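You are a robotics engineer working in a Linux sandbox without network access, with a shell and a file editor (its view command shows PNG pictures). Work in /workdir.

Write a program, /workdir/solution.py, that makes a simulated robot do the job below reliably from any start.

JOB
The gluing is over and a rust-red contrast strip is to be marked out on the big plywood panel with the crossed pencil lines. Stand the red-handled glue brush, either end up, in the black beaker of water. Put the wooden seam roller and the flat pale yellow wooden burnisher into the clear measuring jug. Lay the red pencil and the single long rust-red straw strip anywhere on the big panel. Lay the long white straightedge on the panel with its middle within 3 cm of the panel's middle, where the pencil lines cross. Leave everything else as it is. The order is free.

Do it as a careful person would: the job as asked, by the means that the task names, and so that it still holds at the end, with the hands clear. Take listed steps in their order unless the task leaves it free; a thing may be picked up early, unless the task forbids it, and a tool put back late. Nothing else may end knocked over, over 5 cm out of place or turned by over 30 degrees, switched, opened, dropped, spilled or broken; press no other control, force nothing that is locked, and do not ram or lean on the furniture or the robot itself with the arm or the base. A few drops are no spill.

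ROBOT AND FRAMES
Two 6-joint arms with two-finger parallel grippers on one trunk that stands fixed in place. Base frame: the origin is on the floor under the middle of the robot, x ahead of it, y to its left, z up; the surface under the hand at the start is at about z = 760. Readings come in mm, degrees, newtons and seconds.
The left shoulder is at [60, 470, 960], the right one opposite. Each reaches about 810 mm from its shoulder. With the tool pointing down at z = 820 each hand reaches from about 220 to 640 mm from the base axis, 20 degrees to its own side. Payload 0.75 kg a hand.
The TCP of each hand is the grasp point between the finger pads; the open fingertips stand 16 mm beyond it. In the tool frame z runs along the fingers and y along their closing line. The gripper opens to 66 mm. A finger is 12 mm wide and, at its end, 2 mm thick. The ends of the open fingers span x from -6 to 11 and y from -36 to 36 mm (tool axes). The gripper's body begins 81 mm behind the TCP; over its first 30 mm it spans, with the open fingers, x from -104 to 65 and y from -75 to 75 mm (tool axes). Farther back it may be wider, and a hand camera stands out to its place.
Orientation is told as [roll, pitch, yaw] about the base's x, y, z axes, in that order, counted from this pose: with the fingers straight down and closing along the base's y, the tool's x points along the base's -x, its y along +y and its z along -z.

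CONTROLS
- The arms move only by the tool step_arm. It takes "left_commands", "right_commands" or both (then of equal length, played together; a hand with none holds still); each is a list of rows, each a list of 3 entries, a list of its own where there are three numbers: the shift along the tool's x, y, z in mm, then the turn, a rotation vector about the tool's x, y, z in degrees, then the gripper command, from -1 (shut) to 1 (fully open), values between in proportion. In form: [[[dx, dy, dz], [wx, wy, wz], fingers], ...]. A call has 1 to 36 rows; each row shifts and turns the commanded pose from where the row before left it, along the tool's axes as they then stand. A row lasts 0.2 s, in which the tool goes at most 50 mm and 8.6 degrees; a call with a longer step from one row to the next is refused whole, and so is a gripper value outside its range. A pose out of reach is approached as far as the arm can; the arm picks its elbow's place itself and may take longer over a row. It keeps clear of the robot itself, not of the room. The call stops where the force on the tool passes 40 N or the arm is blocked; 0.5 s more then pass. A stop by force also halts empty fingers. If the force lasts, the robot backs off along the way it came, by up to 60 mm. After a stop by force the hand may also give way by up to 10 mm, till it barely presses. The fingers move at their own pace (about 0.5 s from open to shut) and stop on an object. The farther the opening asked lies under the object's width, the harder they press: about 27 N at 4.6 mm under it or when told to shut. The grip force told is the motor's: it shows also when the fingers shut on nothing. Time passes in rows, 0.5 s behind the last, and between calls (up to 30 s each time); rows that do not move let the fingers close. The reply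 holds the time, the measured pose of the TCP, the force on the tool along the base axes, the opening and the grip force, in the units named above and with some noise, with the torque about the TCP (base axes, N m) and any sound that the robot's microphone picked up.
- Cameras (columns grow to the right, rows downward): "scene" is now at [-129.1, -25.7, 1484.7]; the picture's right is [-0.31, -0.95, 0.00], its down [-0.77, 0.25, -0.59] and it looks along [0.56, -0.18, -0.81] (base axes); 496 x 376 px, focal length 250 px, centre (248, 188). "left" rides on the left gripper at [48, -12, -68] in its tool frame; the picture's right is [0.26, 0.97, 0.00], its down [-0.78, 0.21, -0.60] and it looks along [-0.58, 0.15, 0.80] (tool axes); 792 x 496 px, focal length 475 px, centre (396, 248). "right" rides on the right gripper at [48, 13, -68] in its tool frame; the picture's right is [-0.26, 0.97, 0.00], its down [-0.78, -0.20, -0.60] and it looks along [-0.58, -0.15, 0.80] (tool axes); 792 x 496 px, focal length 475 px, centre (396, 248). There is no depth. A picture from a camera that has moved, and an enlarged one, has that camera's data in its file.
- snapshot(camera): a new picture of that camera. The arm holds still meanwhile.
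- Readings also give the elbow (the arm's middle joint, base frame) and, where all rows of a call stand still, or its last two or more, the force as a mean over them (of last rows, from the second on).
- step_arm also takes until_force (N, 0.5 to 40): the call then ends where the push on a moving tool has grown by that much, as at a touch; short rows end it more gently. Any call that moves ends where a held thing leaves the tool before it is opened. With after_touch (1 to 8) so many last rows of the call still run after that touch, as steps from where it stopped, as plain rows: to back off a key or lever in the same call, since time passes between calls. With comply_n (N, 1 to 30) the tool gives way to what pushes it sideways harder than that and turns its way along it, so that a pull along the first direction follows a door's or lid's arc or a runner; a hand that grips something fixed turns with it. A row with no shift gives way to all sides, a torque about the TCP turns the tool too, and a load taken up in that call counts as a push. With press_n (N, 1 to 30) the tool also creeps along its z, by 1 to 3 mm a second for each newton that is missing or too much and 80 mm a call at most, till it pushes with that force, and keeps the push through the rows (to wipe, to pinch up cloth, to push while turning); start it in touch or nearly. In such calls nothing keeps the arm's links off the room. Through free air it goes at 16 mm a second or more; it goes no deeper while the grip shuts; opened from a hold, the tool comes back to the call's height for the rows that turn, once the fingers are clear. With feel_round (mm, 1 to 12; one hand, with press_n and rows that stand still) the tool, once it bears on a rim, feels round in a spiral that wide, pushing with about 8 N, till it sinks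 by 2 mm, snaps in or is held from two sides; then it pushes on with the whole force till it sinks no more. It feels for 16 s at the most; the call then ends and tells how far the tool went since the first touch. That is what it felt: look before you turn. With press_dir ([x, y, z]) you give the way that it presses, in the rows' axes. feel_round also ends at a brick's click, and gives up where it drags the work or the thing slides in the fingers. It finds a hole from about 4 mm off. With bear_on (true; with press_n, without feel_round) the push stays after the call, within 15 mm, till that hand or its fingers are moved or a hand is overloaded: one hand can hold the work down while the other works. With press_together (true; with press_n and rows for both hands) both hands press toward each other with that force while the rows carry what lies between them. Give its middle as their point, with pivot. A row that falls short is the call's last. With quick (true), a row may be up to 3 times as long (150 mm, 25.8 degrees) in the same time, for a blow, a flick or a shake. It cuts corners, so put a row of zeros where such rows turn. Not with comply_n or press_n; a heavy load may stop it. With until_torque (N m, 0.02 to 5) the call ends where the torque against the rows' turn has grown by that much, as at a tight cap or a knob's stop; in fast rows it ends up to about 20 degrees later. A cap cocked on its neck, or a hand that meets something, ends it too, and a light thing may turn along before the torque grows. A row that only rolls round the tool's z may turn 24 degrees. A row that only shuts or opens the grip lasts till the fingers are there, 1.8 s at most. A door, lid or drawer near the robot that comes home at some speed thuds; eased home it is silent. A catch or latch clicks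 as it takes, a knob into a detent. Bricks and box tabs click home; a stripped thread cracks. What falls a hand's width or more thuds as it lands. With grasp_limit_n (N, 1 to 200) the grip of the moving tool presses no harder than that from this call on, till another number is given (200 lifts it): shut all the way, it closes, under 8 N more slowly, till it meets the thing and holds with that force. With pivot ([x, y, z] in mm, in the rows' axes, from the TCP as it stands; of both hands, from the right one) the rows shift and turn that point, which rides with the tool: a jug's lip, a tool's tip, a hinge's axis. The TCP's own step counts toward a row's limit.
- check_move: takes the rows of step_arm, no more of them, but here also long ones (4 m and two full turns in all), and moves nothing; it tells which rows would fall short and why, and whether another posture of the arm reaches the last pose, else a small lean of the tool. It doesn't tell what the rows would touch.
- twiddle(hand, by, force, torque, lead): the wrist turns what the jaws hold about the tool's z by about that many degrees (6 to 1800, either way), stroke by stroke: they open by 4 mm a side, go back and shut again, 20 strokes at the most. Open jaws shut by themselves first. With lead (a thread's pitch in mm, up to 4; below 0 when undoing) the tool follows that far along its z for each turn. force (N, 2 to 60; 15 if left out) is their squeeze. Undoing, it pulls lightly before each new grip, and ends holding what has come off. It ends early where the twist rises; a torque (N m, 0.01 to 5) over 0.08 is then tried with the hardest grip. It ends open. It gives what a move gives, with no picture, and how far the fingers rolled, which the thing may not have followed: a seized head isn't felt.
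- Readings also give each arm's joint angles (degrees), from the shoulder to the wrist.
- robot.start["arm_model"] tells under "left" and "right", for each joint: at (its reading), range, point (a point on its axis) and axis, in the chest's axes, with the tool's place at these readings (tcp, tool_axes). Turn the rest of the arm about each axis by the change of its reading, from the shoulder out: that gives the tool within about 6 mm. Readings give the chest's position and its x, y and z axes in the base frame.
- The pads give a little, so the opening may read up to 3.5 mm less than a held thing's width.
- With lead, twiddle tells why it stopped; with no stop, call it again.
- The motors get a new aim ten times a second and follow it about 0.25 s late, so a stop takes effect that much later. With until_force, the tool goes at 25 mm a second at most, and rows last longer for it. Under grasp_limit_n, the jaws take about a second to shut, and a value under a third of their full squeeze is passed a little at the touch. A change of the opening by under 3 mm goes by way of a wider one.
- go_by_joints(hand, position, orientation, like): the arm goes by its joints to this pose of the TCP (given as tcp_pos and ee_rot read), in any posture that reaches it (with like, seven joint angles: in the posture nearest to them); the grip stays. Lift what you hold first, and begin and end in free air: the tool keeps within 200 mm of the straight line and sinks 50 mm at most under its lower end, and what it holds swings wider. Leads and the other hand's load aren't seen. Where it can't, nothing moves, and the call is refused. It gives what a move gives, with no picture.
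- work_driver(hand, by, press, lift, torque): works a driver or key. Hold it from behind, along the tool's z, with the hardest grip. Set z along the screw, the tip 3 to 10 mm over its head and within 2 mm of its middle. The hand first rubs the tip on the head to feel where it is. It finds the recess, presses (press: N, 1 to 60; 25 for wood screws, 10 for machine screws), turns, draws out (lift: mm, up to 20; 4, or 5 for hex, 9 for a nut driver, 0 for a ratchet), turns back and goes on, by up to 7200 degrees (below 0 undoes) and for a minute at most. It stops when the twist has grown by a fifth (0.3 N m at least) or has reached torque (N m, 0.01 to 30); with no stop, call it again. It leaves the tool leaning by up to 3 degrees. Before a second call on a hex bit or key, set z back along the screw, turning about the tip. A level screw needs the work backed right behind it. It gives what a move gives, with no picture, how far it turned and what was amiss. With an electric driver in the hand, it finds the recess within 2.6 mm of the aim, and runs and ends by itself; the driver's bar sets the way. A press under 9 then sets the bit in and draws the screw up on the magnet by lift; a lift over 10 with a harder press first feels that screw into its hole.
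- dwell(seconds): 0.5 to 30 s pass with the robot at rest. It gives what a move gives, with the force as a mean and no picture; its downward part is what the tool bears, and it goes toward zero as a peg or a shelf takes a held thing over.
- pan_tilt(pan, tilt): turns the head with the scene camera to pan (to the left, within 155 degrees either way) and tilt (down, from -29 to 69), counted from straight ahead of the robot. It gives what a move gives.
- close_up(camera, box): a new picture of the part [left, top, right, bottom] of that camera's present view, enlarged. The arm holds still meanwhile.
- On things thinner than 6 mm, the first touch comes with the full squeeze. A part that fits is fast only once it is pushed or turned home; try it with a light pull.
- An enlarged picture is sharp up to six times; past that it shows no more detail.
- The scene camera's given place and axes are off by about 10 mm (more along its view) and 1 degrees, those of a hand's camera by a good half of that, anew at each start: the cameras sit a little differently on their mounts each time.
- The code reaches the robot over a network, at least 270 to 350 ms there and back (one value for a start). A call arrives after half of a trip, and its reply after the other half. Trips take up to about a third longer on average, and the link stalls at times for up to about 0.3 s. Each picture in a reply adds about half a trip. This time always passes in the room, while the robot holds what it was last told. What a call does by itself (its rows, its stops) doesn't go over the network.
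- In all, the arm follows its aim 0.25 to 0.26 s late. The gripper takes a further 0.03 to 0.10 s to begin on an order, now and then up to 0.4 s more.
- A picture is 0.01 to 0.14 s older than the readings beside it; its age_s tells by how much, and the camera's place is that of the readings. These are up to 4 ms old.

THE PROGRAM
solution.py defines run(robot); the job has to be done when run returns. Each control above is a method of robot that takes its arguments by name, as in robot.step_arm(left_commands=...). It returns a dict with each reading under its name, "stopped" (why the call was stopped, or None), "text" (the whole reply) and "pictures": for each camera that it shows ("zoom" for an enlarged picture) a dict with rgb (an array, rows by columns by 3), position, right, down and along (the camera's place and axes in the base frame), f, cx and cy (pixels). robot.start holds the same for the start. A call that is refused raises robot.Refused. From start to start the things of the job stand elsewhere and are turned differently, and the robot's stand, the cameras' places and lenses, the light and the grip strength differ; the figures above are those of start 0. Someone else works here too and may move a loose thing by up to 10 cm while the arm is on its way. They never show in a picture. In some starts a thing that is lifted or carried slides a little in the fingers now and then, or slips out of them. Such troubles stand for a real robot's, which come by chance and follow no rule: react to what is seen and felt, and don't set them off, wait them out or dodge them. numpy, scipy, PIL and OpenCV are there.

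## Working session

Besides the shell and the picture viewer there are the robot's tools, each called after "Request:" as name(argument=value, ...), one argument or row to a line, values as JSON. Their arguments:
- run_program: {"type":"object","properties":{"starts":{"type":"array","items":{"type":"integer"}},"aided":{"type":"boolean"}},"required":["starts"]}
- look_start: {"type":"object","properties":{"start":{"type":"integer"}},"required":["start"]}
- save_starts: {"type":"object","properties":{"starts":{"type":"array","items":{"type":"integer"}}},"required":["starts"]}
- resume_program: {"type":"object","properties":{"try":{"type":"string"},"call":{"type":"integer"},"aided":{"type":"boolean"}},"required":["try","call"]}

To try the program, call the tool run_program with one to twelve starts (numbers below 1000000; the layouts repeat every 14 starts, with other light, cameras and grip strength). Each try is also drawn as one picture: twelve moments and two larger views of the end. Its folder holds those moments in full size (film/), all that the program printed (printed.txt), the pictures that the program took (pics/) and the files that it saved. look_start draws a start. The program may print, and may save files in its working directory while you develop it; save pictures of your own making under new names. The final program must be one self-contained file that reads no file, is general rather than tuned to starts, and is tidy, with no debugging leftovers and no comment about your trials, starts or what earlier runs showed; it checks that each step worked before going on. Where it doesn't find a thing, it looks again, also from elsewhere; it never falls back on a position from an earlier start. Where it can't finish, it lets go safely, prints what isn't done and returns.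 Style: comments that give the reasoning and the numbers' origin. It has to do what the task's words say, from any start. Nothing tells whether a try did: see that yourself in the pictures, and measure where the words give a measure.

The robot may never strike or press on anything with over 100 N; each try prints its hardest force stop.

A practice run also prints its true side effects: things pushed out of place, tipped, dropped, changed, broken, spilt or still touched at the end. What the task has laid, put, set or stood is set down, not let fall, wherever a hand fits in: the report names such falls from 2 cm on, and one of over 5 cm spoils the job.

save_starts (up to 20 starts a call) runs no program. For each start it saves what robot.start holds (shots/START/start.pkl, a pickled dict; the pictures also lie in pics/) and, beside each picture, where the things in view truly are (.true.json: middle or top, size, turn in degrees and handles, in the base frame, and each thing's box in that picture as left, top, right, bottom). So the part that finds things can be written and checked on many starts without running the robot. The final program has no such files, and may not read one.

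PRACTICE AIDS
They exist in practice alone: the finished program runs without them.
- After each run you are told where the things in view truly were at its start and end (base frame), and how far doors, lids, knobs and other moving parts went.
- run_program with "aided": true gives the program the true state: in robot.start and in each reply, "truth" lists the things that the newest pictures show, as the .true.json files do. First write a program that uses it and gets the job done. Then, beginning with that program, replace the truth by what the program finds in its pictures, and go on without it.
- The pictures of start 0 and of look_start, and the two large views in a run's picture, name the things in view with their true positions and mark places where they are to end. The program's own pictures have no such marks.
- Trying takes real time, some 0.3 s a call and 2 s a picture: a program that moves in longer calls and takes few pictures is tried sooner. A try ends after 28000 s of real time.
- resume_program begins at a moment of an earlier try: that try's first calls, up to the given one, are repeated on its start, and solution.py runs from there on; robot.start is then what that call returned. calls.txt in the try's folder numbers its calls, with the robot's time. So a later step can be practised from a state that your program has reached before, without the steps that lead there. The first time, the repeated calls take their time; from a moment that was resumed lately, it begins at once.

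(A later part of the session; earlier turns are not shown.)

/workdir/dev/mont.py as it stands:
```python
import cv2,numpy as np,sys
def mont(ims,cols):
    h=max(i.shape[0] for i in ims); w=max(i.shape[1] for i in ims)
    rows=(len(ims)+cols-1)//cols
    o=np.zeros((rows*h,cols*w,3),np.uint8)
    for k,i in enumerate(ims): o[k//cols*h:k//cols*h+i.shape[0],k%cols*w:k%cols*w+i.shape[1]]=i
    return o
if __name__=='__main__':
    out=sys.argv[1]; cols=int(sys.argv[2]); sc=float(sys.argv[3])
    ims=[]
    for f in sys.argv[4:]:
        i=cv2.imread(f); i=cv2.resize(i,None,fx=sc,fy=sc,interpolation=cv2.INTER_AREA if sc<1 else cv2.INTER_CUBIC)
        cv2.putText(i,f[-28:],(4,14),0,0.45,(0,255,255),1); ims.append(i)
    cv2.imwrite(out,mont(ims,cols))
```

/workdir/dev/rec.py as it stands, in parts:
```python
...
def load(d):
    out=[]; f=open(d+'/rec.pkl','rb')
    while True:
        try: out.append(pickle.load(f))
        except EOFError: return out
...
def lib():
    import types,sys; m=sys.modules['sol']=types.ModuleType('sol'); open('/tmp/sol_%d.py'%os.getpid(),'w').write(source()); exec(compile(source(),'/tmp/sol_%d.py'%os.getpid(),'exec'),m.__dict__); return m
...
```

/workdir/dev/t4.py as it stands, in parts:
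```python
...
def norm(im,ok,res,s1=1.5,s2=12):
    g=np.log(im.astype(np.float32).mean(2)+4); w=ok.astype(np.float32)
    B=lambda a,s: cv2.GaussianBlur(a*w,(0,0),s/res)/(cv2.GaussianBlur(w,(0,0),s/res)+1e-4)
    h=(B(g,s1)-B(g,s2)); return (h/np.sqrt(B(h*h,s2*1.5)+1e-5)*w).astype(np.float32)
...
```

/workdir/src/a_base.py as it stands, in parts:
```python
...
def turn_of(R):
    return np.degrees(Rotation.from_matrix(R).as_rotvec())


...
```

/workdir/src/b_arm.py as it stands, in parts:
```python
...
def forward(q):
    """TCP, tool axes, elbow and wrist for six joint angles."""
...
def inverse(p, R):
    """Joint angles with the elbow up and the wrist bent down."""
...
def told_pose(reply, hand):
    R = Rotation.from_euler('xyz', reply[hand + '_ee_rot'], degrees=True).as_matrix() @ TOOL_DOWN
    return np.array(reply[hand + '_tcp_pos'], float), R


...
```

Request:
run_program(
  starts=[44,46,49],
  aided=true,
)

```text
start 44: the program ran to its end; ended at 1654 s after 582 calls; force stops 0; side effects: none; picture: runs/015_start44/film.png
truly, at the start (base frame, mm): red glue brush middle [523.0, -297.0, 773.0], turned 0.0 degrees; black mixing beaker middle [400.0, -370.0, 803.0], turned 90.0 degrees; wooden seam roller middle [591.0, -194.0, 782.0], turned 90.0 degrees; measuring jug middle [405.0, 40.0, 832.0], turned -180.0 degrees; boxwood burnisher middle [433.0, -238.0, 774.0], turned 180.0 degrees; pencil middle [498.0, -513.0, 764.0], turned -177.0 degrees; pencilled plywood panel middle [599.0, -201.0, 765.0], turned 135.0 degrees; rust stock straw middle [500.0, -530.0, 760.0], its own corners [[640.0, -528.0, 760.0], [360.0, -522.0, 760.0], [360.0, -531.0, 760.0], [640.0, -537.0, 760.0]], 100% lying open; white straightedge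 middle [482.0, -147.0, 773.0], turned 90.0 degrees; press hand wheel middle [491.0, 535.0, 1016.0], turned to 0.0 degrees (shut 0.0, open 2088.0); press platen middle [485.0, 535.0, 858.0], slid to 0.0 (shut 0.0, open 58.0); mint nozzle cap middle [400.0, 250.0, 919.0], turned 90.0 degrees; white glue bottle middle [400.0, 250.0, 833.0], turned 90.0 degrees; trimmed straw wedge middle [454.0, -267.0, 769.0], its own corners [[528.0, -257.0, 769.0], [379.0, -272.0, 769.0], [380.0, -280.0, 769.0], [528.0, -258.0, 769.0]], 100% lying open; seam roller wheel middle [525.0, -200.0, 784.0], turned to -2.9 degrees (shut 0.0, open 360.0); veneer slip middle [640.0, -410.0, 760.0], turned 145.0 degrees
truly, at the end (base frame, mm): red glue brush middle [408.0, -395.0, 843.0], turned 106.0 degrees; black mixing beaker middle [401.0, -371.0, 803.0], turned 89.0 degrees; wooden seam roller middle [427.0, 49.0, 832.0], turned 113.0 degrees; measuring jug middle [405.0, 40.0, 832.0], turned -180.0 degrees; boxwood burnisher middle [433.0, -238.0, 774.0], turned 180.0 degrees; pencil middle [498.0, -513.0, 764.0], turned -177.0 degrees; pencilled plywood panel middle [599.0, -201.0, 765.0], turned 135.0 degrees; rust stock straw middle [500.0, -530.0, 760.0], its own corners [[640.0, -528.0, 760.0], [360.0, -522.0, 760.0], [360.0, -531.0, 760.0], [640.0, -537.0, 760.0]], 100% lying open; white straightedge middle [482.0, -147.0, 773.0], turned 90.0 degrees; press hand wheel middle [491.0, 535.0, 1016.0], turned to 0.0 degrees (shut 0.0, open 2088.0); veneer glue spreader middle [686.0, -378.0, 762.0], turned 82.0 degrees; small hammer middle [504.0, -655.0, 771.0], turned 28.0 degrees; press platen middle [485.0, 535.0, 858.0], slid to 0.0 (shut 0.0, open 58.0); masking tape roll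 middle [749.0, -512.0, 814.0], turned -130.0 degrees; masking tape roll middle [750.0, -510.0, 778.0], turned 130.0 degrees; masking tape roll middle [751.0, -508.0, 850.0], turned -30.0 degrees
truly, parts that move: press hand wheel turns from 0 (shut) to 2088 (open) degrees: 0 at the start, 0 to 0 on the way, 0 at the end; press platen slides from 0 (shut) to 58 (open) mm: 0 at the start, 0 to 0 on the way, 0 at the end; seam roller wheel turns from 0 (shut) to 360 (open) degrees: -2.9 at the start, -201.9 to -2.9 on the way, -201.9 at the end
not done: ['burnisher', 'glue brush', 'straightedge', 'pencil', 'rust straw']

start 46: the program ran to its end; ended at 597 s after 259 calls; force stops 3, the hardest at 40 N; side effects: none; picture: runs/015_start46/film.png
truly, at the start (base frame, mm): red glue brush middle [509.0, -267.0, 773.0], turned -78.0 degrees; black mixing beaker middle [350.0, -320.0, 803.0], turned 90.0 degrees; wooden seam roller middle [541.0, -144.0, 782.0], turned 90.0 degrees; measuring jug middle [355.0, 90.0, 832.0], turned -180.0 degrees; boxwood burnisher middle [366.0, -110.0, 764.0], turned -148.0 degrees; pencil middle [495.0, -417.0, 764.0], turned 172.0 degrees; pencilled plywood panel middle [549.0, -151.0, 765.0], turned 135.0 degrees; rust stock straw middle [450.0, -480.0, 760.0], its own corners [[590.0, -478.0, 760.0], [310.0, -472.0, 760.0], [310.0, -481.0, 760.0], [590.0, -487.0, 760.0]], 100% lying open; white straightedge middle [522.0, -20.0, 773.0], turned 90.0 degrees; mint nozzle cap middle [350.0, 300.0, 919.0], turned 90.0 degrees; masking tape roll middle [506.0, 90.0, 814.0], turned -70.0 degrees; trimmed straw wedge middle [404.0, -217.0, 769.0], its own corners [[478.0, -207.0, 769.0], [329.0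, -222.0, 769.0], [330.0, -230.0, 769.0], [478.0, -208.0, 769.0]], 100% lying open; straw sliver middle [504.0, 89.0, 787.0], its own corners [[523.0, 56.0, 760.0], [482.0, 118.0, 817.0], [485.0, 121.0, 817.0], [527.0, 58.0, 760.0]], 100% lying open; masking tape roll middle [506.0, 89.0, 778.0], turned 160.0 degrees; seam roller wheel middle [475.0, -150.0, 784.0], turned to -2.9 degrees (shut 0.0, open 360.0); white glue bottle middle [350.0, 300.0, 833.0], turned 90.0 degrees
truly, at the end (base frame, mm): red glue brush middle [360.0, -343.0, 843.0], turned 114.0 degrees; black mixing beaker middle [350.0, -320.0, 803.0], turned 90.0 degrees; wooden seam roller middle [371.0, 101.0, 832.0], turned 133.0 degrees; measuring jug middle [355.0, 90.0, 832.0], turned -180.0 degrees; boxwood burnisher middle [366.0, -110.0, 764.0], turned -148.0 degrees; pencil middle [508.0, -266.0, 773.0], turned -169.0 degrees; pencilled plywood panel middle [549.0, -151.0, 765.0], turned 135.0 degrees; rust stock straw middle [524.0, -217.0, 772.0], its own corners [[660.0, -183.0, 771.0], [387.0, -240.0, 769.0], [389.0, -249.0, 769.0], [661.0, -191.0, 769.0]], 100% lying open; white straightedge middle [522.0, -21.0, 773.0], turned 90.0 degrees; mint nozzle cap middle [350.0, 300.0, 919.0], turned 90.0 degrees; white glue bottle middle [350.0, 300.0, 833.0], turned 90.0 degrees; small hammer middle [454.0, -605.0, 771.0], turned 28.0 degrees; press hand wheel middle [441.0, 585.0, 1016.0], turned to 0.0 degrees (shut 0.0, open 2088.0); trimmed straw wedge middle [404.0, -218.0, 769.0], its own corners [[478.0, -207.0, 769.0], [329.0, -223.0, 769.0], [330.0, -232.0, 769.0], [478.0, -208.0, 769.0]], 100% lying open; seam roller wheel middle [347.0, 70.0, 779.0], turned to -227.9 degrees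 (shut 0.0, open 360.0)
truly, parts that move: seam roller wheel turns from 0 (shut) to 360 (open) degrees: -2.9 at the start, -227.9 to -1.4 on the way, -227.9 at the end; press hand wheel turns from 0 (shut) to 2088 (open) degrees: 0 at the start, 0 to 0 on the way, 0 at the end
not done: ['burnisher', 'straightedge']

start 49: the program ran to its end; ended at 1335 s after 513 calls; force stops 0; side effects: none; picture: runs/015_start49/film.png
truly, at the start (base frame, mm): red glue brush middle [496.0, -388.0, 764.0], turned 162.0 degrees; black mixing beaker middle [350.0, -320.0, 803.0], turned 90.0 degrees; wooden seam roller middle [541.0, -144.0, 782.0], turned 90.0 degrees; measuring jug middle [355.0, 90.0, 832.0], turned 180.0 degrees; boxwood burnisher middle [342.0, -83.0, 769.0], turned 125.0 degrees; pencil middle [400.0, -482.0, 764.0], turned -9.0 degrees; pencilled plywood panel middle [549.0, -151.0, 765.0], turned 135.0 degrees; rust stock straw middle [450.0, -480.0, 760.0], its own corners [[590.0, -478.0, 760.0], [310.0, -474.0, 760.0], [310.0, -483.0, 760.0], [590.0, -487.0, 760.0]], 100% lying open; white straightedge middle [532.0, -11.0, 773.0], turned 90.0 degrees; press hand wheel middle [441.0, 585.0, 1016.0], turned to 0.0 degrees (shut 0.0, open 2088.0); mint nozzle cap middle [350.0, 300.0, 919.0], turned 90.0 degrees; press platen middle [435.0, 585.0, 858.0], slid to 0.0 (shut 0.0, open 58.0); white glue bottle middle [350.0, 300.0, 833.0], turned 90.0 degrees; trimmed straw wedge middle [404.0, -217.0, 769.0], its own corners [[478.0, -207.0, 769.0], [329.0, -222.0, 769.0], [330.0, -231.0, 769.0], [478.0, -208.0, 769.0]], 100% lying open; seam roller wheel middle [475.0, -150.0, 784.0], turned to -2.9 degrees (shut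 0.0, open 360.0); veneer slip middle [590.0, -360.0, 760.0], turned 145.0 degrees
truly, at the end (base frame, mm): red glue brush middle [359.0, -297.0, 843.0], turned -115.0 degrees; black mixing beaker middle [350.0, -320.0, 803.0], turned 90.0 degrees; wooden seam roller middle [375.0, 99.0, 833.0], turned 123.0 degrees; measuring jug middle [355.0, 90.0, 832.0], turned 180.0 degrees; boxwood burnisher middle [380.0, 123.0, 837.0], turned -166.0 degrees; pencil middle [552.0, -94.0, 773.0], turned -180.0 degrees; pencilled plywood panel middle [549.0, -151.0, 765.0], turned 135.0 degrees; rust stock straw middle [603.0, -188.0, 773.0], its own corners [[733.0, -139.0, 778.0], [468.0, -222.0, 776.0], [469.0, -227.0, 769.0], [734.0, -140.0, 770.0]], 100% lying open; white straightedge middle [532.0, -11.0, 773.0], turned 90.0 degrees; press hand wheel middle [441.0, 585.0, 1016.0], turned to 0.0 degrees (shut 0.0, open 2088.0); mint nozzle cap middle [350.0, 300.0, 919.0], turned 90.0 degrees; press platen middle [435.0, 585.0, 858.0], slid to 0.0 (shut 0.0, open 58.0); white glue bottle middle [350.0, 300.0, 833.0], turned 90.0 degrees; veneer slip middle [590.0, -360.0, 760.0], turned 145.0 degrees; veneer glue spreader middle [636.0, -328.0, 762.0], turned 82.0 degrees; masking tape roll middle [506.0, 90.0, 814.0], turned -70.0 degrees
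truly, parts that move: press hand wheel turns from 0 (shut) to 2088 (open) degrees: 0 at the start, 0 to 0 on the way, 0 at the end; press platen slides from 0 (shut) to 58 (open) mm: 0 at the start, 0 to 0 on the way, 0 at the end; seam roller wheel turns from 0 (shut) to 360 (open) degrees: -2.9 at the start, -224.6 to -2.9 on the way, -224.4 at the end
not done: ['straightedge', 'rust straw']
```

```bash
cd /workdir; cut -c1-130 runs/015_start49/notes.txt | grep -v "vessel\|miss\|hover" | head -120
```

```text
39 things [[straw 0.82] [pencil 0.82] [burnishe 0.81] [straight 0.79] [brush 0.74] [roller 0.73]]
39 direct roller 5.9 [11.0 40 0.50 -0.67 16.7 54 -9.7 -6.3 -8.4 13.1]
39 ideal 10.1 [-62 20 -0.05 0.99 10.0 104 -2.2 6.4 -7.2 2.6] turning 14.3
39 plan roller 8.1 [0.01 -0.02 0.48 0.00 -13.3 -11.0 -60]
43 seen roller 0.78 2.5 -1.1 0.52
47 grip 21 22
50 held [-1.9 -0.32 0.83 -0.92] [0.24 0.22]
50 slid 2.7 21
54 held [-2.0 -0.54 -0.90 -1.5] [0.25 0.22]
54 slid 3.5 21
66 things [[straw 0.82] [pencil 0.82] [burnishe 0.80] [straight 0.79] [brush 0.74] [roller 0.57]]
66 direct roller 10.3 [-62 19.2 -0.77 0.72 10.0 108 -4.3 8.1 -1.2 0.00]
66 plan roller 10.3 [-62 19.2 -0.77 0.72 10.0 108 -4.3 8.1 -1.2 0.00]
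70 seen roller 0.54 4.8 0.26 0.51
74 grip 21 23
77 held [-1.4 -0.48 -0.02 1.1] [0.27 0.25]
77 slid 3.5 21
83 held [8.5 -3.4 1.3 -3.5] [0.27 0.22]
83 slid 10.7 21
83 SETBACK the seam roller slid in the fingers
86 held [-0.50 -0.52 0.25 -0.34] [0.28 0.27]
86 slid 0.84 21
86 replan 10.2 [-33 -0.05 0.28 0.96 11.1 30 6.5 6.7 0.75 0.00]
93 held [-2.5 -1.3 0.03 -0.44] [0.21 0.19]
93 slid 2.9 21
106 standing roller 0.53 [3.5 2.0 836]
113 things [[straw 0.82] [pencil 0.82] [burnishe 0.80] [straight 0.79] [brush 0.74]]
113 direct burnishe 6.7 [-62 21 -0.90 0.59 10.0 53 28 13.3 27 8.7]
113 plan burnishe 6.7 [-62 21 -0.90 0.59 10.0 53 28 13.3 27 8.7]
117 seen burnishe 0.88 2.4 0.56 0.48
121 grip 21 22
124 held [0.60 -0.50 -0.49 0.18] [0.50 0.48]
124 slid 1.2 21
130 held [4.0 -0.69 0.97 6.9] [0.35 -0.04]
130 slid 18.1 21
130 SETBACK the burnisher slid in the fingers
133 held [2.7 1.1 0.72 0.88] [0.35 0.33]
133 slid 3.0 21
133 replan 7.8 [48 -10.0 0.50 0.10 10.0 154 -42 10.7 -28 2.6]
139 held [6.5 2.1 0.28 1.4] [0.30 0.28]
139 slid 6.9 21
139 SETBACK the burnisher slid in the fingers
142 held [0.58 0.14 0.30 -0.21] [0.31 0.30]
142 slid 0.96 21
142 replan 6.9 [-26 2.0 0.30 0.06 10.0 52 35 14.1 25 4.8]
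148 held [-4.6 -0.95 0.28 -0.09] [0.35 0.31]
148 slid 4.7 21
160 standing burnishe 0.35 [10.6 5.3 836]
167 things [[straw 0.82] [pencil 0.82] [straight 0.78] [brush 0.74]]
167 direct brush 10.0 [-61 0.01 -0.43 0.77 17.9 59 37 -8.7 -5.3 0.00]
167 plan brush 10.0 [-61 0.01 -0.43 0.77 17.9 59 37 -8.7 -5.3 0.00]
171 seen brush 0.92 4.9 0.26 -0.35
175 grip 9.2 9.3
178 held [2.1 -0.11 0.26 -1.7] [0.47 0.43]
178 slid 5.0 9.2
184 held [6.7 1.5 1.0 -0.55] [0.44 0.29]
184 slid 7.5 9.1
184 SETBACK the glue brush slid in the fingers
187 held [-0.39 0.16 0.01 0.01] [0.44 0.44]
187 slid 0.43 9.1
187 replan 10.0 [17.6 -0.00 0.16 0.49 12.9 65 6.8 1.1 -2.4 0.00]
193 held [0.43 -0.21 -0.27 0.56] [0.42 0.39]
193 slid 1.8 9.1
205 standing brush 0.43 [9.2 24 845]
212 things [[straw 0.82] [pencil 0.82] [straight 0.78]]
212 plan straight -0.70 [0.07 -19.8 -0.99 -6.8 0.02 0.03 -0.02]
212 plan pencil 14.0 [-0.02 -10.6 -0.92 0.00 -3.0 56 -171]
216 seen pencil 0.96 -3.7 0.90 -0.12
220 grip 6.2 7.6
235 things [[straw 0.88] [pencil 0.84] [straight 0.78]]
235 plan straight -0.70 [-0.52 -20 -0.57 -6.0 -0.40 -0.02 0.23]
235 plan straw 9.8 [4.5 0.91 0.66 0.00 -27 -68 12.2]
239 seen straw 0.94 -15.9 -1.4 -0.27
239 SETBACK the rust straw is no longer where it was
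247 things [[straw 0.88] [pencil 0.84] [straight 0.78]]
247 plan straight -0.70 [0.02 -21 0.25 -7.2 -0.51 0.47 0.09]
247 plan straw 9.8 [4.6 0.92 0.67 0.00 -27 -68 12.2]
251 seen straw 0.94 -16.4 -0.98 -0.63
251 SETBACK the rust straw is no longer where it was
259 things [[straw 0.88] [pencil 0.84] [straight 0.78]]
259 plan straight -0.70 [-0.02 -21 0.69 -6.8 -0.17 -0.09 -0.00]
259 plan straw 9.8 [11.1 1.2 0.46 0.00 -27 -68 12.2]
263 seen straw 0.91 -26 -1.2 -0.69
263 SETBACK the rust straw is no longer where it was
271 things [[straw 0.88] [pencil 0.84] [straight 0.78]]
271 plan straight -0.70 [-0.18 -19.5 -1.0 -7.2 -0.06 -0.57 0.34]
271 plan straw 9.8 [1.6 -4.6 -0.20 0.00 -27 -68 12.2]
275 seen straw 0.95 16.2 1.2 -0.18
275 SETBACK the rust straw is no longer where it was
283 things [[straw 0.88] [pencil 0.84] [straight 0.78]]
283 plan straight -0.70 [-0.07 -19.7 -0.01 -6.6 0.61 0.97 0.02]
283 plan straw 9.8 [11.1 1.2 0.46 0.00 -27 -68 12.2]
287 seen straw 0.92 -27 -1.2 -0.80
287 SETBACK the rust straw is no longer where it was
295 things [[straw 0.88] [pencil 0.84] [straight 0.78]]
295 plan straight -0.70 [1.3 -21 0.27 -5.8 0.06 0.26 0.03]
295 plan straw 9.7 [4.8 0.78 0.66 0.00 -27 -68 12.2]
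299 seen straw 0.95 -17.3 -1.3 -0.25
299 SETBACK the rust straw is no longer where it was
307 things [[straw 0.88] [pencil 0.84] [straight 0.78]]
307 plan straight -0.70 [0.01 19.8 0.53 6.4 1.2 0.21 -0.00]
307 plan straw 9.8 [11.0 1.2 0.46 0.00 -27 -68 12.2]
311 seen straw 0.93 -27 -1.3 -0.45
311 SETBACK the rust straw is no longer where it was
319 things [[straw 0.88] [pencil 0.84] [straight 0.78]]
319 plan straight -0.70 [0.00 -20.0 -0.10 -6.4 -1.5 1.5 0.01]
319 plan straw 9.8 [4.8 0.95 0.67 0.00 -27 -68 12.2]
323 seen straw 0.95 -16.4 -1.3 -0.55
323 SETBACK the rust straw is no longer where it was
331 things [[straw 0.88] [pencil 0.84] [straight 0.78]]
331 plan straight -0.70 [-0.01 19.4 0.84 7.1 0.84 0.09 0.24]
331 plan straw 9.8 [5.2 0.86 0.67 0.00 -27 -68 12.2]
335 seen straw 0.94 -16.2 -1.3 -0.38
335 SETBACK the rust straw is no longer where it was
343 things [[straw 0.88] [pencil 0.84] [straight 0.78]]
343 plan straight -0.70 [-0.73 -22 0.67 -7.0 -0.04 0.03 0.02]
343 plan straw 9.8 [2.6 -4.3 -0.13 0.00 -26 -68 12.3]
347 seen straw 0.96 7.9 1.4 -0.52
350 touch 3.2 -0.90
351 touch 1.8 0.68
```

```bash
cd /workdir; cut -c1-130 runs/015_start49/notes.txt | grep -v "vessel\|miss\|hover" | sed -n 121,140p; echo; cut -c1-130 runs/015_start46/notes.txt | grep -v "vessel\|hover" | head -90; echo; cut -c1-130 runs/015_start44/notes.txt | grep -v "vessel\|miss\|hover" | head -75
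```

```text
352 touch 1.8 3.4
353 grip 13.2 9.0
354 SETBACK the fingers did not close on the rust straw
362 things [[straw 0.88] [pencil 0.84] [straight 0.78]]
362 plan straight -0.70 [-0.08 19.4 0.83 7.0 0.93 -0.65 0.10]
362 plan straw 9.8 [3.3 -0.01 0.27 0.00 -27 -68 12.1]
366 seen straw 0.88 -17.5 -1.4 -0.62
366 SETBACK the rust straw is no longer where it was
374 things [[straw 0.88] [pencil 0.84] [straight 0.78]]
374 plan straight -0.70 [0.04 -22 0.22 -6.3 0.30 0.38 0.00]
374 plan straw 9.8 [0.29 0.40 0.33 0.00 -27 -68 12.1]
378 seen straw 0.95 -16.3 -1.5 -0.91
378 SETBACK the rust straw is no longer where it was
386 things [[straw 0.88] [pencil 0.84] [straight 0.78]]
386 plan straight -0.70 [-0.09 19.4 0.95 7.1 0.17 -0.61 0.17]
386 plan straw 9.8 [2.5 -0.07 0.29 0.00 -27 -68 12.0]
390 seen straw 0.94 -21 -1.5 -0.47
390 SETBACK the rust straw is no longer where it was
398 things [[straw 0.88] [pencil 0.84] [straight 0.78]]
398 plan straight -0.70 [-0.15 -20 -0.47 -6.0 -0.68 0.14 -0.82]

40 things [[burnishe 0.92] [straw 0.92] [pencil 0.90] [straight 0.83] [brush 0.73] [roller 0.69]]
40 direct roller 5.5 [12.1 40 0.88 -1.0 13.8 20 26 -3.2 18.5 13.6]
40 ideal 11.9 [-62 24 -0.01 1.00 10.0 95 -18.3 4.4 -6.2 0.00] turning 16.9
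40 plan roller 9.9 [-0.01 -0.04 0.78 0.00 -4.5 -19.1 -70]
44 seen roller 0.74 4.9 -0.48 0.13
45 miss 14 [0.25 -0.70 2.1]
46 miss 6 [-2.3 -1.7 -2.6]
47 miss 0 [0.57 -0.17 0.17]
48 grip 21 22
51 held [2.7 -0.97 0.74 0.72] [0.21 0.18]
51 slid 3.5 21
55 held [-2.6 -0.08 0.91 -0.03] [0.25 0.21]
55 slid 2.8 21
56 miss 20 [-0.52 -0.31 -5.8]
57 miss 8 [-1.0 -0.25 -1.7]
58 miss 0 [0.90 -0.34 1.1]
67 things [[burnishe 0.92] [straw 0.92] [pencil 0.90] [straight 0.83] [brush 0.74] [roller 0.58]]
67 direct roller 11.9 [-62 24 -0.01 1.00 10.0 95 -18.3 4.4 -6.2 0.00]
67 plan roller 11.9 [-62 24 -0.01 1.00 10.0 95 -18.3 4.4 -6.2 0.00]
71 seen roller 0.61 2.1 -0.02 -0.82
72 miss 14 [0.60 0.61 0.97]
73 miss 6 [0.40 1.7 1.2]
74 miss 0 [0.11 -0.10 0.14]
75 grip 21 23
78 held [-0.86 -0.16 0.24 -1.4] [0.25 0.23]
78 slid 3.6 21
84 held [4.2 -1.1 -1.7 -3.4] [0.25 0.17]
84 slid 9.0 21
84 SETBACK the seam roller slid in the fingers
87 held [-0.96 -0.44 -0.31 -0.50] [0.25 0.25]
87 slid 1.4 21
87 replan 10.1 [10.1 -0.08 -0.13 0.29 11.6 96 7.9 5.3 6.3 0.00]
90 SETBACK the arm was stopped: stopped in row 3 (right hand): the force on the tool passed its limit at 40 N (the readings are fr
93 held [2.3 -0.78 0.07 0.19] [0.25 0.23]
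93 slid 2.7 21
93 replan 10.1 [10.1 -0.08 -0.13 0.29 11.6 96 7.9 5.3 6.3 0.00]
97 SETBACK the arm was stopped: stopped in row 3 (right hand): the force on the tool passed its limit at 40 N (the readings are fr
100 held [2.0 -0.88 -0.04 0.17] [0.26 0.23]
100 slid 2.4 21
100 replan 18.2 [0.00 -0.03 -0.47 0.00 16.6 -21 -0.38]
107 held [-4.2 -0.94 2.1 2.3] [0.25 0.05]
107 slid 8.4 21
108 miss 20 [0.12 0.10 0.86]
109 miss 8 [0.67 0.06 0.75]
110 miss 0 [-2.0 -0.05 -0.24]
119 things [[burnishe 0.92] [straw 0.92] [pencil 0.90] [straight 0.83] [brush 0.74] [roller 0.59]]
119 direct roller 10.7 [-62 21 -0.45 0.79 10.0 116 -7.7 3.8 -8.6 0.00]
119 plan roller 10.7 [-62 21 -0.45 0.79 10.0 116 -7.7 3.8 -8.6 0.00]
123 seen roller 0.62 3.0 -0.04 -0.73
124 miss 14 [-0.45 0.85 -3.6]
125 miss 6 [-0.72 1.9 -1.3]
126 miss 0 [1.6 1.5 3.1]
127 grip 21 23
130 held [-2.1 -1.8 1.1 0.00] [0.23 0.13]
130 slid 2.9 21
133 SETBACK the arm was stopped: stopped in row 3 (right hand): the force on the tool passed its limit at 40 N (the readings are f
136 held [3.1 -3.1 -0.54 -2.2] [0.27 0.22]
136 slid 5.0 21
136 replan 11.2 [-6.8 -6.6 0.81 0.53 10.5 95 9.8 5.7 3.6 0.00]
143 held [7.9 -3.4 -0.80 -3.2] [0.29 0.23]
143 slid 9.7 21
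143 SETBACK the seam roller slid in the fingers
146 held [0.58 -0.24 -0.03 -0.12] [0.29 0.29]
146 slid 0.65 21
146 replan 10.0 [-30 0.01 0.37 0.98 10.9 50 -5.9 7.3 -1.3 0.00]
154 held [-2.7 -0.68 -0.36 0.56] [0.17 0.16]
154 slid 3.6 21
155 miss 113 [-0.91 0.27 -2.4]
156 miss 61 [-0.15 -0.24 -1.5]
157 miss 12 [-0.02 1.4 0.96]
158 miss 0 [0.13 0.10 -0.68]
167 standing roller 0.28 [3.7 6.6 842]
174 things [[burnishe 0.92] [straw 0.92] [pencil 0.90] [straight 0.82] [brush 0.74]]
174 direct burnishe 0.46 [50 22 0.60 -0.02 10.8 15.6 -7.4 13.9 -26 5.4]
174 ideal 4.5 [50 37 -0.37 -0.78 10.0 35 -0.00 -37 -0.89 5.1] turning 13.2
174 plan burnishe 2.5 [0.19 -5.9 -0.33 0.00 -17.6 57 -31]
174 direct brush 10.0 [-15.7 0.00 -0.93 0.51 14.6 -79 20 -3.2 -6.6 0.00]
174 plan brush 10.0 [-15.7 0.00 -0.93 0.51 14.6 -79 20 -3.2 -6.6 0.00]
178 seen brush 0.91 -1.8 -0.64 -0.07
179 miss 14 [0.18 1.3 0.77]
180 miss 6 [0.02 1.3 0.24]
181 miss 0 [-0.86 -0.07 -0.29]
182 grip 13.7 12.4
185 held [0.50 1.2 -0.97 0.24] [0.49 0.43]
185 slid 1.9 13.7
191 held [1.0 0.77 0.94 -0.90] [0.26 0.23]
191 slid 2.8 13.7
192 miss 56 [-0.47 0.72 -0.07]
193 miss 38 [-0.14 0.42 0.12]
194 miss 12 [-1.1 -1.5 -0.17]

39 things [[burnishe 0.90] [straight 0.88] [brush 0.87] [pencil 0.84] [straw 0.78] [roller 0.67]]
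39 direct roller 5.4 [11.8 40 0.67 -0.60 14.2 7.7 9.0 2.7 6.1 12.8]
39 ideal 10.3 [-50 34 -0.32 0.63 10.0 90 -4.7 7.0 -3.8 2.0] turning 11.4
39 plan roller 8.3 [0.03 -1.8 0.18 0.00 -5.7 -32 159]
43 seen roller 0.72 3.8 -0.84 -0.48
47 grip 21 22
50 held [-3.1 -1.1 1.2 -1.2] [0.20 0.17]
50 slid 4.4 21
54 held [-0.55 -2.6 -0.86 -0.61] [0.26 0.22]
54 slid 3.6 21
66 things [[burnishe 0.89] [straight 0.88] [brush 0.87] [pencil 0.84] [straw 0.77] [roller 0.61]]
66 direct roller 8.0 [-57 26 -0.10 1.0 10.6 111 -11.7 7.1 -6.3 0.00]
66 plan roller 8.0 [-57 26 -0.10 1.0 10.6 111 -11.7 7.1 -6.3 0.00]
70 seen roller 0.64 -2.5 0.62 -0.29
74 grip 21 23
77 held [2.3 -2.4 -0.81 -3.4] [0.13 0.10]
77 slid 6.5 21
77 replan 10.8 [-27 0.04 0.19 1.0 11.0 20 3.9 6.3 4.1 0.00]
82 held [-3.8 1.2 2.0 -1.8] [0.22 0.17]
82 slid 7.1 21
82 SETBACK the seam roller slid in the fingers
85 held [0.02 0.41 0.29 0.32] [0.21 0.20]
85 slid 0.60 21
85 replan 10.0 [-52 -1.6 -0.91 0.54 12.9 21 10.4 -0.24 7.4 0.98]
91 held [-2.7 0.33 0.02 -0.55] [0.21 0.20]
91 slid 3.2 21
104 standing roller 0.38 [4.1 1.3 842]
111 things [[burnishe 0.89] [straight 0.88] [brush 0.87] [pencil 0.84] [straw 0.78]]
111 direct burnishe 2.3 [-62 19.5 -0.16 0.39 14.9 31 -6.7 -11.2 -33 3.7]
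111 ideal 5.3 [-62 25 -0.58 0.43 10.4 50 20 9.7 29 6.8] turning 8.1
111 plan burnishe 3.3 [-0.46 3.9 0.80 0.00 21 -49 -177]
111 direct brush 10.0 [-24 0.00 -0.73 0.60 14.5 -69 31 -2.5 -4.3 0.00]
111 plan brush 10.0 [-24 0.00 -0.73 0.60 14.5 -69 31 -2.5 -4.3 0.00]
115 seen brush 0.84 -2.4 0.49 -0.06
119 grip 13.4 12.1
122 held [-3.4 2.0 -0.61 -0.46] [0.33 0.28]
122 slid 4.5 13.4
127 held [0.90 -0.48 0.73 -2.4] [0.38 0.35]
127 slid 4.5 13.0
139 standing brush 0.18 [13.6 -27 843]
139 SETBACK the glue brush is not to be seen in the beaker
146 things [[burnishe 0.89] [straight 0.88] [straw 0.72] [pencil 0.67]]
149 look for brush False
152 look for brush False
155 look for brush False
158 look for brush False
161 look for brush False
164 look for brush False
167 look for brush False
170 look for brush False
173 look for brush False
176 look for brush True
176 direct burnishe 0.93 [50 23 0.35 -0.12 14.6 -10.1 1.5 8.0 -19.9 4.8]
176 ideal 5.3 [-62 25 -0.58 0.43 10.4 50 20 9.7 29 6.8] turning 10.1
176 plan burnishe 3.3 [25 -0.00 -0.48 0.00 -25 -112 -110]
176 direct brush 10.8 [-24 -10.0 -0.20 0.08 17.5 71 -10.7 -7.8 1.8 0.00]
176 plan brush 10.8 [-24 -10.0 -0.20 0.08 17.5 71 -10.7 -7.8 1.8 0.00]
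180 seen brush 0.04 58 0.00 -0.00
180 SETBACK the glue brush is no longer where it was
188 things [[burnishe 0.89] [straight 0.88] [straw 0.72] [pencil 0.68]]
191 look for brush False
194 look for brush False
197 look for brush False
200 look for brush False
203 look for brush False
206 look for brush False
209 look for brush False
212 look for brush False
215 look for brush False
218 look for brush True
218 direct burnishe 1.3 [-62 18.5 -0.26 0.02 14.7 33 -6.3 -10.5 -33 2.1]
218 ideal 5.3 [-62 25 -0.58 0.43 10.4 50 20 9.7 29 6.8] turning 10.2
218 plan burnishe 3.3 [25 -0.02 -0.30 0.00 -29 -104 -114]
218 direct brush 10.0 [-30 -10.0 -0.47 0.24 21 133 -6.8 -10.4 0.16 0.00]
218 plan brush 10.0 [-30 -10.0 -0.47 0.24 21 133 -6.8 -10.4 0.16 0.00]
```

View /workdir/runs/015_start49/film.png

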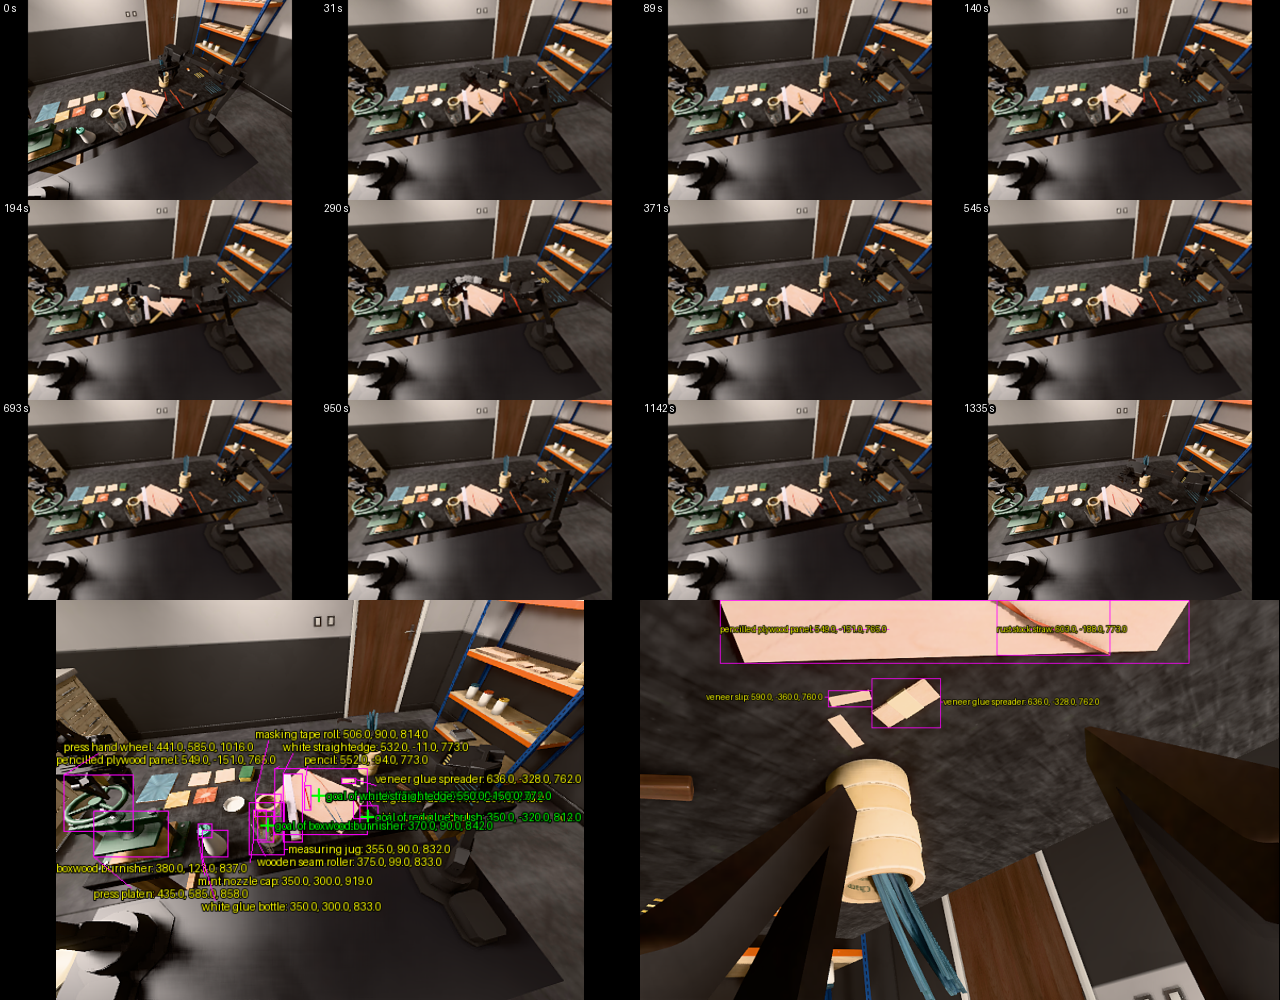

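```bash
cd /workdir/dev; cat calls.py pics.py; python3 - <<'E'
import rec,numpy as np
log=rec.load('../runs/015_start46')
for i in list(range(79,99))+[131,132,133,134]:
    n,k,r=log[i]
    if 'right_tcp_pos' in r and n in('step_arm','go_by_joints','dwell'):
        print(i,n,len(k.get('right_commands',[])),r['right_tcp_pos'],'F',r['right_ft_force'],'q',r['right_joint angles'],(r['stopped'] or '')[:260])
E
```

```text
import sys; sys.path.insert(0,'/workdir/dev')
import rec
L=rec.load(sys.argv[1])
for i in map(int,sys.argv[2:]):
    n,k,r=L[i]; print('---',i,n,{a:(len(b) if a.endswith('commands') else b) for a,b in k.items()}); print('\n'.join(l for l in r['text'].split('\n') if not l.startswith(('left','chest','head','truth','right_elbow','right_joint')))[:700])
"""python pics.py run cols scale call..."""
import sys; sys.path.insert(0,'/workdir/dev')
import rec,cv2,numpy as np
from mont import mont
L=rec.load(sys.argv[1]); sc=float(sys.argv[3]); ims=[]
for i in map(int,sys.argv[4:]):
    p=list(rec.unpack(L[i][2])['pictures'].values())[0]; im=np.ascontiguousarray(p['rgb'][...,::-1]); k=sc*496/im.shape[0]
    im=cv2.resize(im,None,fx=k,fy=k,interpolation=cv2.INTER_AREA if k<1 else cv2.INTER_CUBIC); cv2.putText(im,str(i),(4,16),0,.6,(0,255,255),1); ims.append(im)
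cv2.imwrite('/workdir/view/a.png',mont(ims,int(sys.argv[2])))
79 step_arm 36 [399.0, 96.1, 1091.7] F [5.1, 5.2, -5.1] q [54.8, 32.8, 0.0, 50.0, 19.0, 49.0, 129.4] 
80 step_arm 7 [369.2, 113.3, 1072.1] F [16.8, 24.7, 5.3] q [58.0, 29.9, 0.0, 60.9, 23.0, 37.2, 143.5] 
81 step_arm 4 [369.9, 113.4, 1062.9] F [10.7, 17.0, 4.9] q [58.0, 29.9, 0.0, 63.0, 24.1, 34.9, 141.9] 
85 dwell 0 [369.5, 113.3, 1062.4] F [8.0, 11.7, 2.8] q [58.0, 29.8, 0.0, 63.1, 24.1, 34.9, 141.9] 
88 step_arm 3 [369.1, 112.7, 1064.1] F [-10.5, -16.4, -8.1] q [58.0, 29.8, 0.0, 62.8, 23.5, 35.5, 142.5] 
89 step_arm 7 [363.8, 116.9, 1070.4] F [-22.4, -26.2, -10.5] q [51.0, 44.6, 0.0, 35.8, 46.8, 66.9, 118.5] 
90 step_arm 3 [365.3, 117.2, 1059.5] F [-16.2, -19.8, -9.5] q [50.9, 44.6, 0.0, 37.7, 46.9, 65.7, 116.9] stopped in row 3 (right hand): the force on the tool passed its limit at 40 N (the readings are from after the stop); the commanded pose is now the measured one
91 dwell 0 [365.4, 117.2, 1059.8] F [-14.7, -16.5, -8.2] q [50.9, 44.6, 0.0, 37.6, 46.9, 65.8, 116.9] 
94 step_arm 4 [361.4, 114.9, 1085.3] F [20.2, 23.2, 5.3] q [51.0, 42.5, 0.0, 37.5, 47.1, 65.8, 117.1] 
95 go_by_joints 0 [362.8, 115.0, 1079.6] F [-0.8, 0.4, 3.9] q [51.0, 42.9, 0.0, 37.5, 46.9, 65.8, 117.1] 
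96 step_arm 3 [364.2, 116.7, 1070.3] F [-21.5, -27.3, -11.2] q [51.0, 44.9, 0.0, 35.0, 46.0, 67.4, 119.2] 
97 step_arm 3 [363.9, 118.2, 1057.8] F [-16.4, -19.3, -8.9] q [51.0, 44.8, 0.0, 37.7, 47.2, 65.8, 116.8] stopped in row 3 (right hand): the force on the tool passed its limit at 40 N (the readings are from after the stop); the commanded pose is now the measured one
98 dwell 0 [364.0, 118.2, 1058.1] F [-14.6, -17.2, -8.5] q [51.0, 44.8, 0.0, 37.6, 47.2, 65.8, 116.8] 
131 step_arm 36 [360.9, 103.7, 1097.2] F [-5.4, -7.8, 0.3] q [49.6, 43.1, 0.0, 34.3, 49.1, 70.9, 113.7] 
132 step_arm 3 [366.5, 114.2, 1067.3] F [-13.5, -17.8, -4.6] q [49.9, 46.3, 0.0, 34.0, 49.4, 69.1, 111.9] 
133 step_arm 3 [367.4, 114.9, 1052.6] F [-15.3, -17.5, -7.2] q [49.9, 46.1, 0.0, 37.0, 50.1, 67.4, 110.0] stopped in row 3 (right hand): the force on the tool passed its limit at 40 N (the readings are from after the stop); the commanded pose is now the measured one
134 dwell 0 [367.4, 115.0, 1052.9] F [-14.3, -15.5, -7.2] q [49.9, 46.1, 0.0, 36.9, 50.1, 67.4, 110.0] 
```

```bash
cd /workdir/dev; cat > f1.py <<'E'
import rec,numpy as np,glob,sys
S=rec.lib(); np.set_printoptions(precision=2,suppress=True,linewidth=170)
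def jac(q):
    p,R=S.forward(q)[:2]; J=[]
    for i in range(6):
        d=np.zeros(6); d[i]=0.01; p2,R2=S.forward(q+d)[:2]
        J.append(np.r_[(p2-p)/1000,np.radians(S.turn_of(R2@R.T))]/np.radians(0.01))
    return np.array(J).T
if __name__=='__main__':
  for d in sorted(glob.glob('../runs/*')):
    try: log=rec.load(d)
    except Exception: continue
    T=[];F=[]
    for n,k,r in log:
        if n=='step_arm' and 'right_commands' in k and r['right_tcp_pos'][2]>950:
            q=S.inverse(*S.told_pose(r,'right')); T.append(jac(q).T@np.r_[r['right_ft_force'],r['right_wrist_torque']]); F.append(np.linalg.norm(r['right_ft_force']))
    if len(T)>8: print(d[8:],len(T),np.percentile(T,92,axis=0),np.percentile(T,8,axis=0),round(max(F)))
E
python3 f1.py
```

```text
006_start22 12 [0.81 2.77 6.65 0.48 4.55 0.04] [-0.93 -1.46 -5.2  -0.34 -3.76 -0.05] 28
006_start25 12 [0.69 2.9  6.61 0.32 4.54 0.04] [-1.16 -1.51 -4.96 -0.52 -3.62 -0.06] 27
006_start29 12 [0.78 2.6  6.99 0.32 4.89 0.08] [-1.03 -1.51 -5.59 -0.53 -3.9  -0.06] 29
006_start33 12 [0.7  1.55 4.95 0.36 3.42 0.06] [-0.89 -1.11 -4.31 -0.28 -3.31 -0.06] 22
006_start35 12 [0.46 1.89 5.37 0.28 3.83 0.07] [-1.02 -0.33 -4.22 -0.31 -3.27 -0.05] 22
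006_start38 12 [0.99 2.24 6.1  0.34 4.37 0.06] [-1.13 -1.39 -4.83 -0.3  -3.52 -0.04] 25
006_start40 12 [0.79 2.28 5.48 0.26 4.05 0.07] [-0.94 -0.22 -4.16 -0.4  -2.95 -0.06] 23
007_start14 12 [0.93 1.54 5.93 0.32 4.23 0.07] [-0.61 -1.66 -4.69 -0.4  -2.85 -0.06] 27
007_start16 12 [0.79 2.19 6.49 0.36 4.18 0.07] [-1.47 -1.6  -5.56 -0.36 -3.79 -0.07] 29
007_start17 12 [0.55 1.96 5.28 0.32 3.71 0.07] [-1.15 -1.03 -4.57 -0.37 -3.41 -0.06] 24
007_start18 12 [0.74 2.81 6.88 0.27 4.82 0.06] [-1.1  -1.86 -5.4  -0.4  -3.41 -0.06] 27
007_start20 12 [0.69 2.61 6.52 0.26 4.66 0.06] [-1.17 -1.59 -5.07 -0.24 -3.66 -0.05] 27
007_start23 12 [0.85 1.8  6.   0.33 3.95 0.07] [-1.13 -1.41 -5.34 -0.42 -3.9  -0.05] 28
007_start27 12 [0.69 2.59 6.33 0.2  4.42 0.08] [-0.91 -0.33 -4.86 -0.36 -3.1  -0.06] 25
008_start44 14 [0.95 2.62 7.15 0.38 4.76 0.07] [-1.11 -1.49 -5.1  -0.35 -3.33 -0.05] 30
010_start46 38 [0.54 2.48 5.74 0.43 3.91 0.04] [-0.27 -0.14 -4.22 -0.21 -2.56 -0.06] 25
010_start49 31 [1.6  1.93 4.45 0.82 3.07 0.06] [-0.61 -1.36 -4.17 -0.48 -3.97 -0.04] 31
012_start50 19 [0.55 2.53 6.04 0.41 3.93 0.07] [-0.79 -0.69 -4.75 -0.38 -3.25 -0.05] 25
015_start44 167 [0.85 2.4  6.03 0.37 4.09 0.08] [-0.97 -1.26 -5.08 -0.41 -3.52 -0.06] 29
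015_start46 57 [3.24 3.32 5.95 0.4  4.77 0.06] [-2.04 -1.31 -5.1  -0.77 -5.02 -0.07] 39
015_start49 109 [0.59 2.54 4.   0.49 3.04 0.07] [-1.93 -1.42 -3.74 -0.57 -2.9  -0.05] 35
```

```bash
cd /workdir/dev; cat > f2.py <<'E'
import rec,numpy as np,glob,sys
from f1 import S,jac
def jw(q):
    w=S.forward(q)[3]; return np.array([(S.forward(q+0.01*np.eye(6)[i])[3]-w)/1000/np.radians(0.01) for i in range(3)]).T
for d in ('../runs/015_start46','../runs/015_start49'):
    log=rec.load(d); last=None
    for i,(n,k,r) in enumerate(log[:135]):
        if 'right_tcp_pos' not in r: continue
        q=S.inverse(*S.told_pose(r,'right'))
        if n=='step_arm' and 'right_commands' in k and (i<16 or 78<i<98 or i>130) and last is not None:
            F=np.array(r['right_ft_force']); print(i,q.round(0),'dq',(q-last).round(0),'|F|%.0f'%np.linalg.norm(F),'w',jw(q).T@F,np.array(r['right_wrist_torque']))
        last=q
E
python3 f2.py
```

```text
3 [-14. -21. 107.   0.  94. -14.] dq [-51. -13.  18.   0.  -6. -51.] |F|16 w [ 0.39  2.32 -2.25] [0.18 0.44 0.01]
12 [-11. -16. 108.   0.  88. -11.] dq [ 3.  5.  1.  0. -7.  3.] |F|8 w [-0.46 -1.74 -2.33] [0.05 0.44 0.06]
14 [ 7. 13. 87. 22. 67. 80.] dq [ 18.  28. -21.  21. -21.  91.] |F|17 w [-0.3  -2.12  2.03] [-0.15  0.28  0.18]
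79 [ 55.  33.  50.  19.  49. 129.] dq [ 38. -18.  -6.  -5. -27. 232.] |F|9 w [-0.6   4.45  1.78] [-0.37  0.23  0.17]
80 [ 58.  30.  61.  23.  37. 144.] dq [  3.  -3.  11.   4. -12.  14.] |F|30 w [-0.57  4.09 -1.73] [-0.42  0.15  0.17]
81 [ 58.  30.  63.  24.  35. 142.] dq [ 0. -0.  2.  1. -2. -2.] |F|21 w [-0.03  1.88 -1.78] [-0.43  0.17  0.21]
88 [ 58.  30.  63.  24.  36. 143.] dq [ 0. -0. -1. -1.  1.  1.] |F|21 w [ 0.11 -0.19  2.68] [ 0.36 -0.12 -0.13]
89 [ 51.  44.  36.  47.  67. 118.] dq [ -7.  15. -27.  23.  31. -24.] |F|36 w [ 0.48 -1.87  1.4 ] [ 0.1  -0.23 -0.32]
90 [ 51.  44.  38.  47.  66. 117.] dq [-0.  0.  2.  0. -1. -1.] |F|27 w [ 0.05 -0.2   1.8 ] [ 0.32 -0.05 -0.29]
94 [ 51.  42.  38.  47.  66. 117.] dq [ 0. -2. -0.  0. -0.  0.] |F|31 w [-0.6   4.3   0.03] [-0.13 -0.1   0.06]
96 [ 51.  45.  35.  46.  67. 119.] dq [ 0.  2. -3. -1.  2.  2.] |F|37 w [-0.26 -1.6   1.48] [ 0.37 -0.04 -0.22]
97 [ 51.  45.  38.  47.  66. 117.] dq [ 0. -0.  3.  1. -2. -2.] |F|27 w [ 0.34 -0.41  1.66] [ 0.29 -0.07 -0.26]
131 [ 50.  43.  35.  49.  71. 114.] dq [ 33. -11. -14.  29.  -8. 213.] |F|9 w [-0.51 -2.46 -0.7 ] [-0.26  0.19  0.3 ]
132 [ 50.  46.  34.  49.  69. 112.] dq [ 0.  3. -0.  0. -2. -2.] |F|23 w [-0.63 -2.25  0.25] [-0.35  0.08  0.3 ]
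133 [ 50.  46.  37.  50.  67. 110.] dq [ 0. -0.  3.  1. -2. -2.] |F|24 w [ 0.24 -0.68  1.33] [ 0.31 -0.06 -0.28]
2 [-13. -21. 107.  -0.  94. -14.] dq [-38. -19.  21.  -0.  -3. -38.] |F|14 w [ 0.21  1.78 -2.  ] [ 0.19  0.34 -0.03]
11 [-11. -16. 109.   0.  87. -11.] dq [ 3.  5.  2.  0. -7.  3.] |F|6 w [-0.19 -1.75 -1.92] [0.1  0.41 0.03]
13 [ 6. 13. 87. 22. 67. 80.] dq [ 17.  29. -22.  22. -20.  91.] |F|14 w [-0.73 -2.14  1.34] [-0.14  0.41  0.22]
15 [ 41.  15.  82. -21.  68.  71.] dq [ 35.   2.  -5. -42.   2.  -9.] |F|13 w [-0.68 -1.29  1.62] [ 0.23 -0.04  0.02]
79 [ 49.  40.  46.  55.  62. 112.] dq [-0. -3. 12.  4. -6. -8.] |F|31 w [-0.37  4.34 -0.65] [-0.31  0.08  0.36]
80 [ 49.  40.  49.  56.  60. 109.] dq [ 0. -0.  3.  1. -2. -3.] |F|27 w [ 0.05  3.87 -0.69] [-0.34  0.06  0.34]
87 [ 49.  40.  47.  56.  62. 111.] dq [-0. -0. -3. -1.  1.  2.] |F|21 w [ 0.67 -0.24  1.83] [ 0.3  -0.06 -0.34]
88 [ 60.  36.  44.  -5.  55. -37.] dq [  11.   -4.   -2.  -60.   -7. -149.] |F|18 w [-0.41  3.94  0.56] [0.11 0.   0.01]
89 [  67.   30.   63.  -46.   39. -123.] dq [  7.  -6.  19. -42. -16. -85.] |F|23 w [ 0.42  3.72 -1.06] [-0.27  0.23 -0.33]
90 [  67.   30.   66.  -49.   37. -120.] dq [-0. -0.  2. -2. -2.  3.] |F|16 w [-0.46  2.17 -1.11] [-0.04  0.14 -0.06]
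94 [  67.   32.   71.  -57.   33. -110.] dq [ 0.  2.  5. -8. -4. 10.] |F|5 w [ 0.22 -2.1  -1.59] [-0.24  0.17 -0.38]
95 [ 67.  35.  76. -70.  29. -95.] dq [ -0.   3.   5. -13.  -4.  15.] |F|6 w [ 0.75 -2.58 -1.64] [-0.16  0.03 -0.41]
96 [ 67.  39.  79. -82.  28. -81.] dq [ -0.   4.   3. -12.  -1.  13.] |F|4 w [ 0.34 -1.63 -1.22] [-0.12 -0.06 -0.43]
97 [ 67.  40.  79. -86.  28. -77.] dq [-0.  1.  0. -4. -0.  4.] |F|4 w [-0.24 -2.22 -1.1 ] [0.08 0.19 0.19]
134 [ 54.  33.  61.  45.  39. 133.] dq [ 0.  0. -0. -0. -0.  0.] |F|7 w [-0.28  1.76  1.72] [-0.27  0.12  0.26]
```

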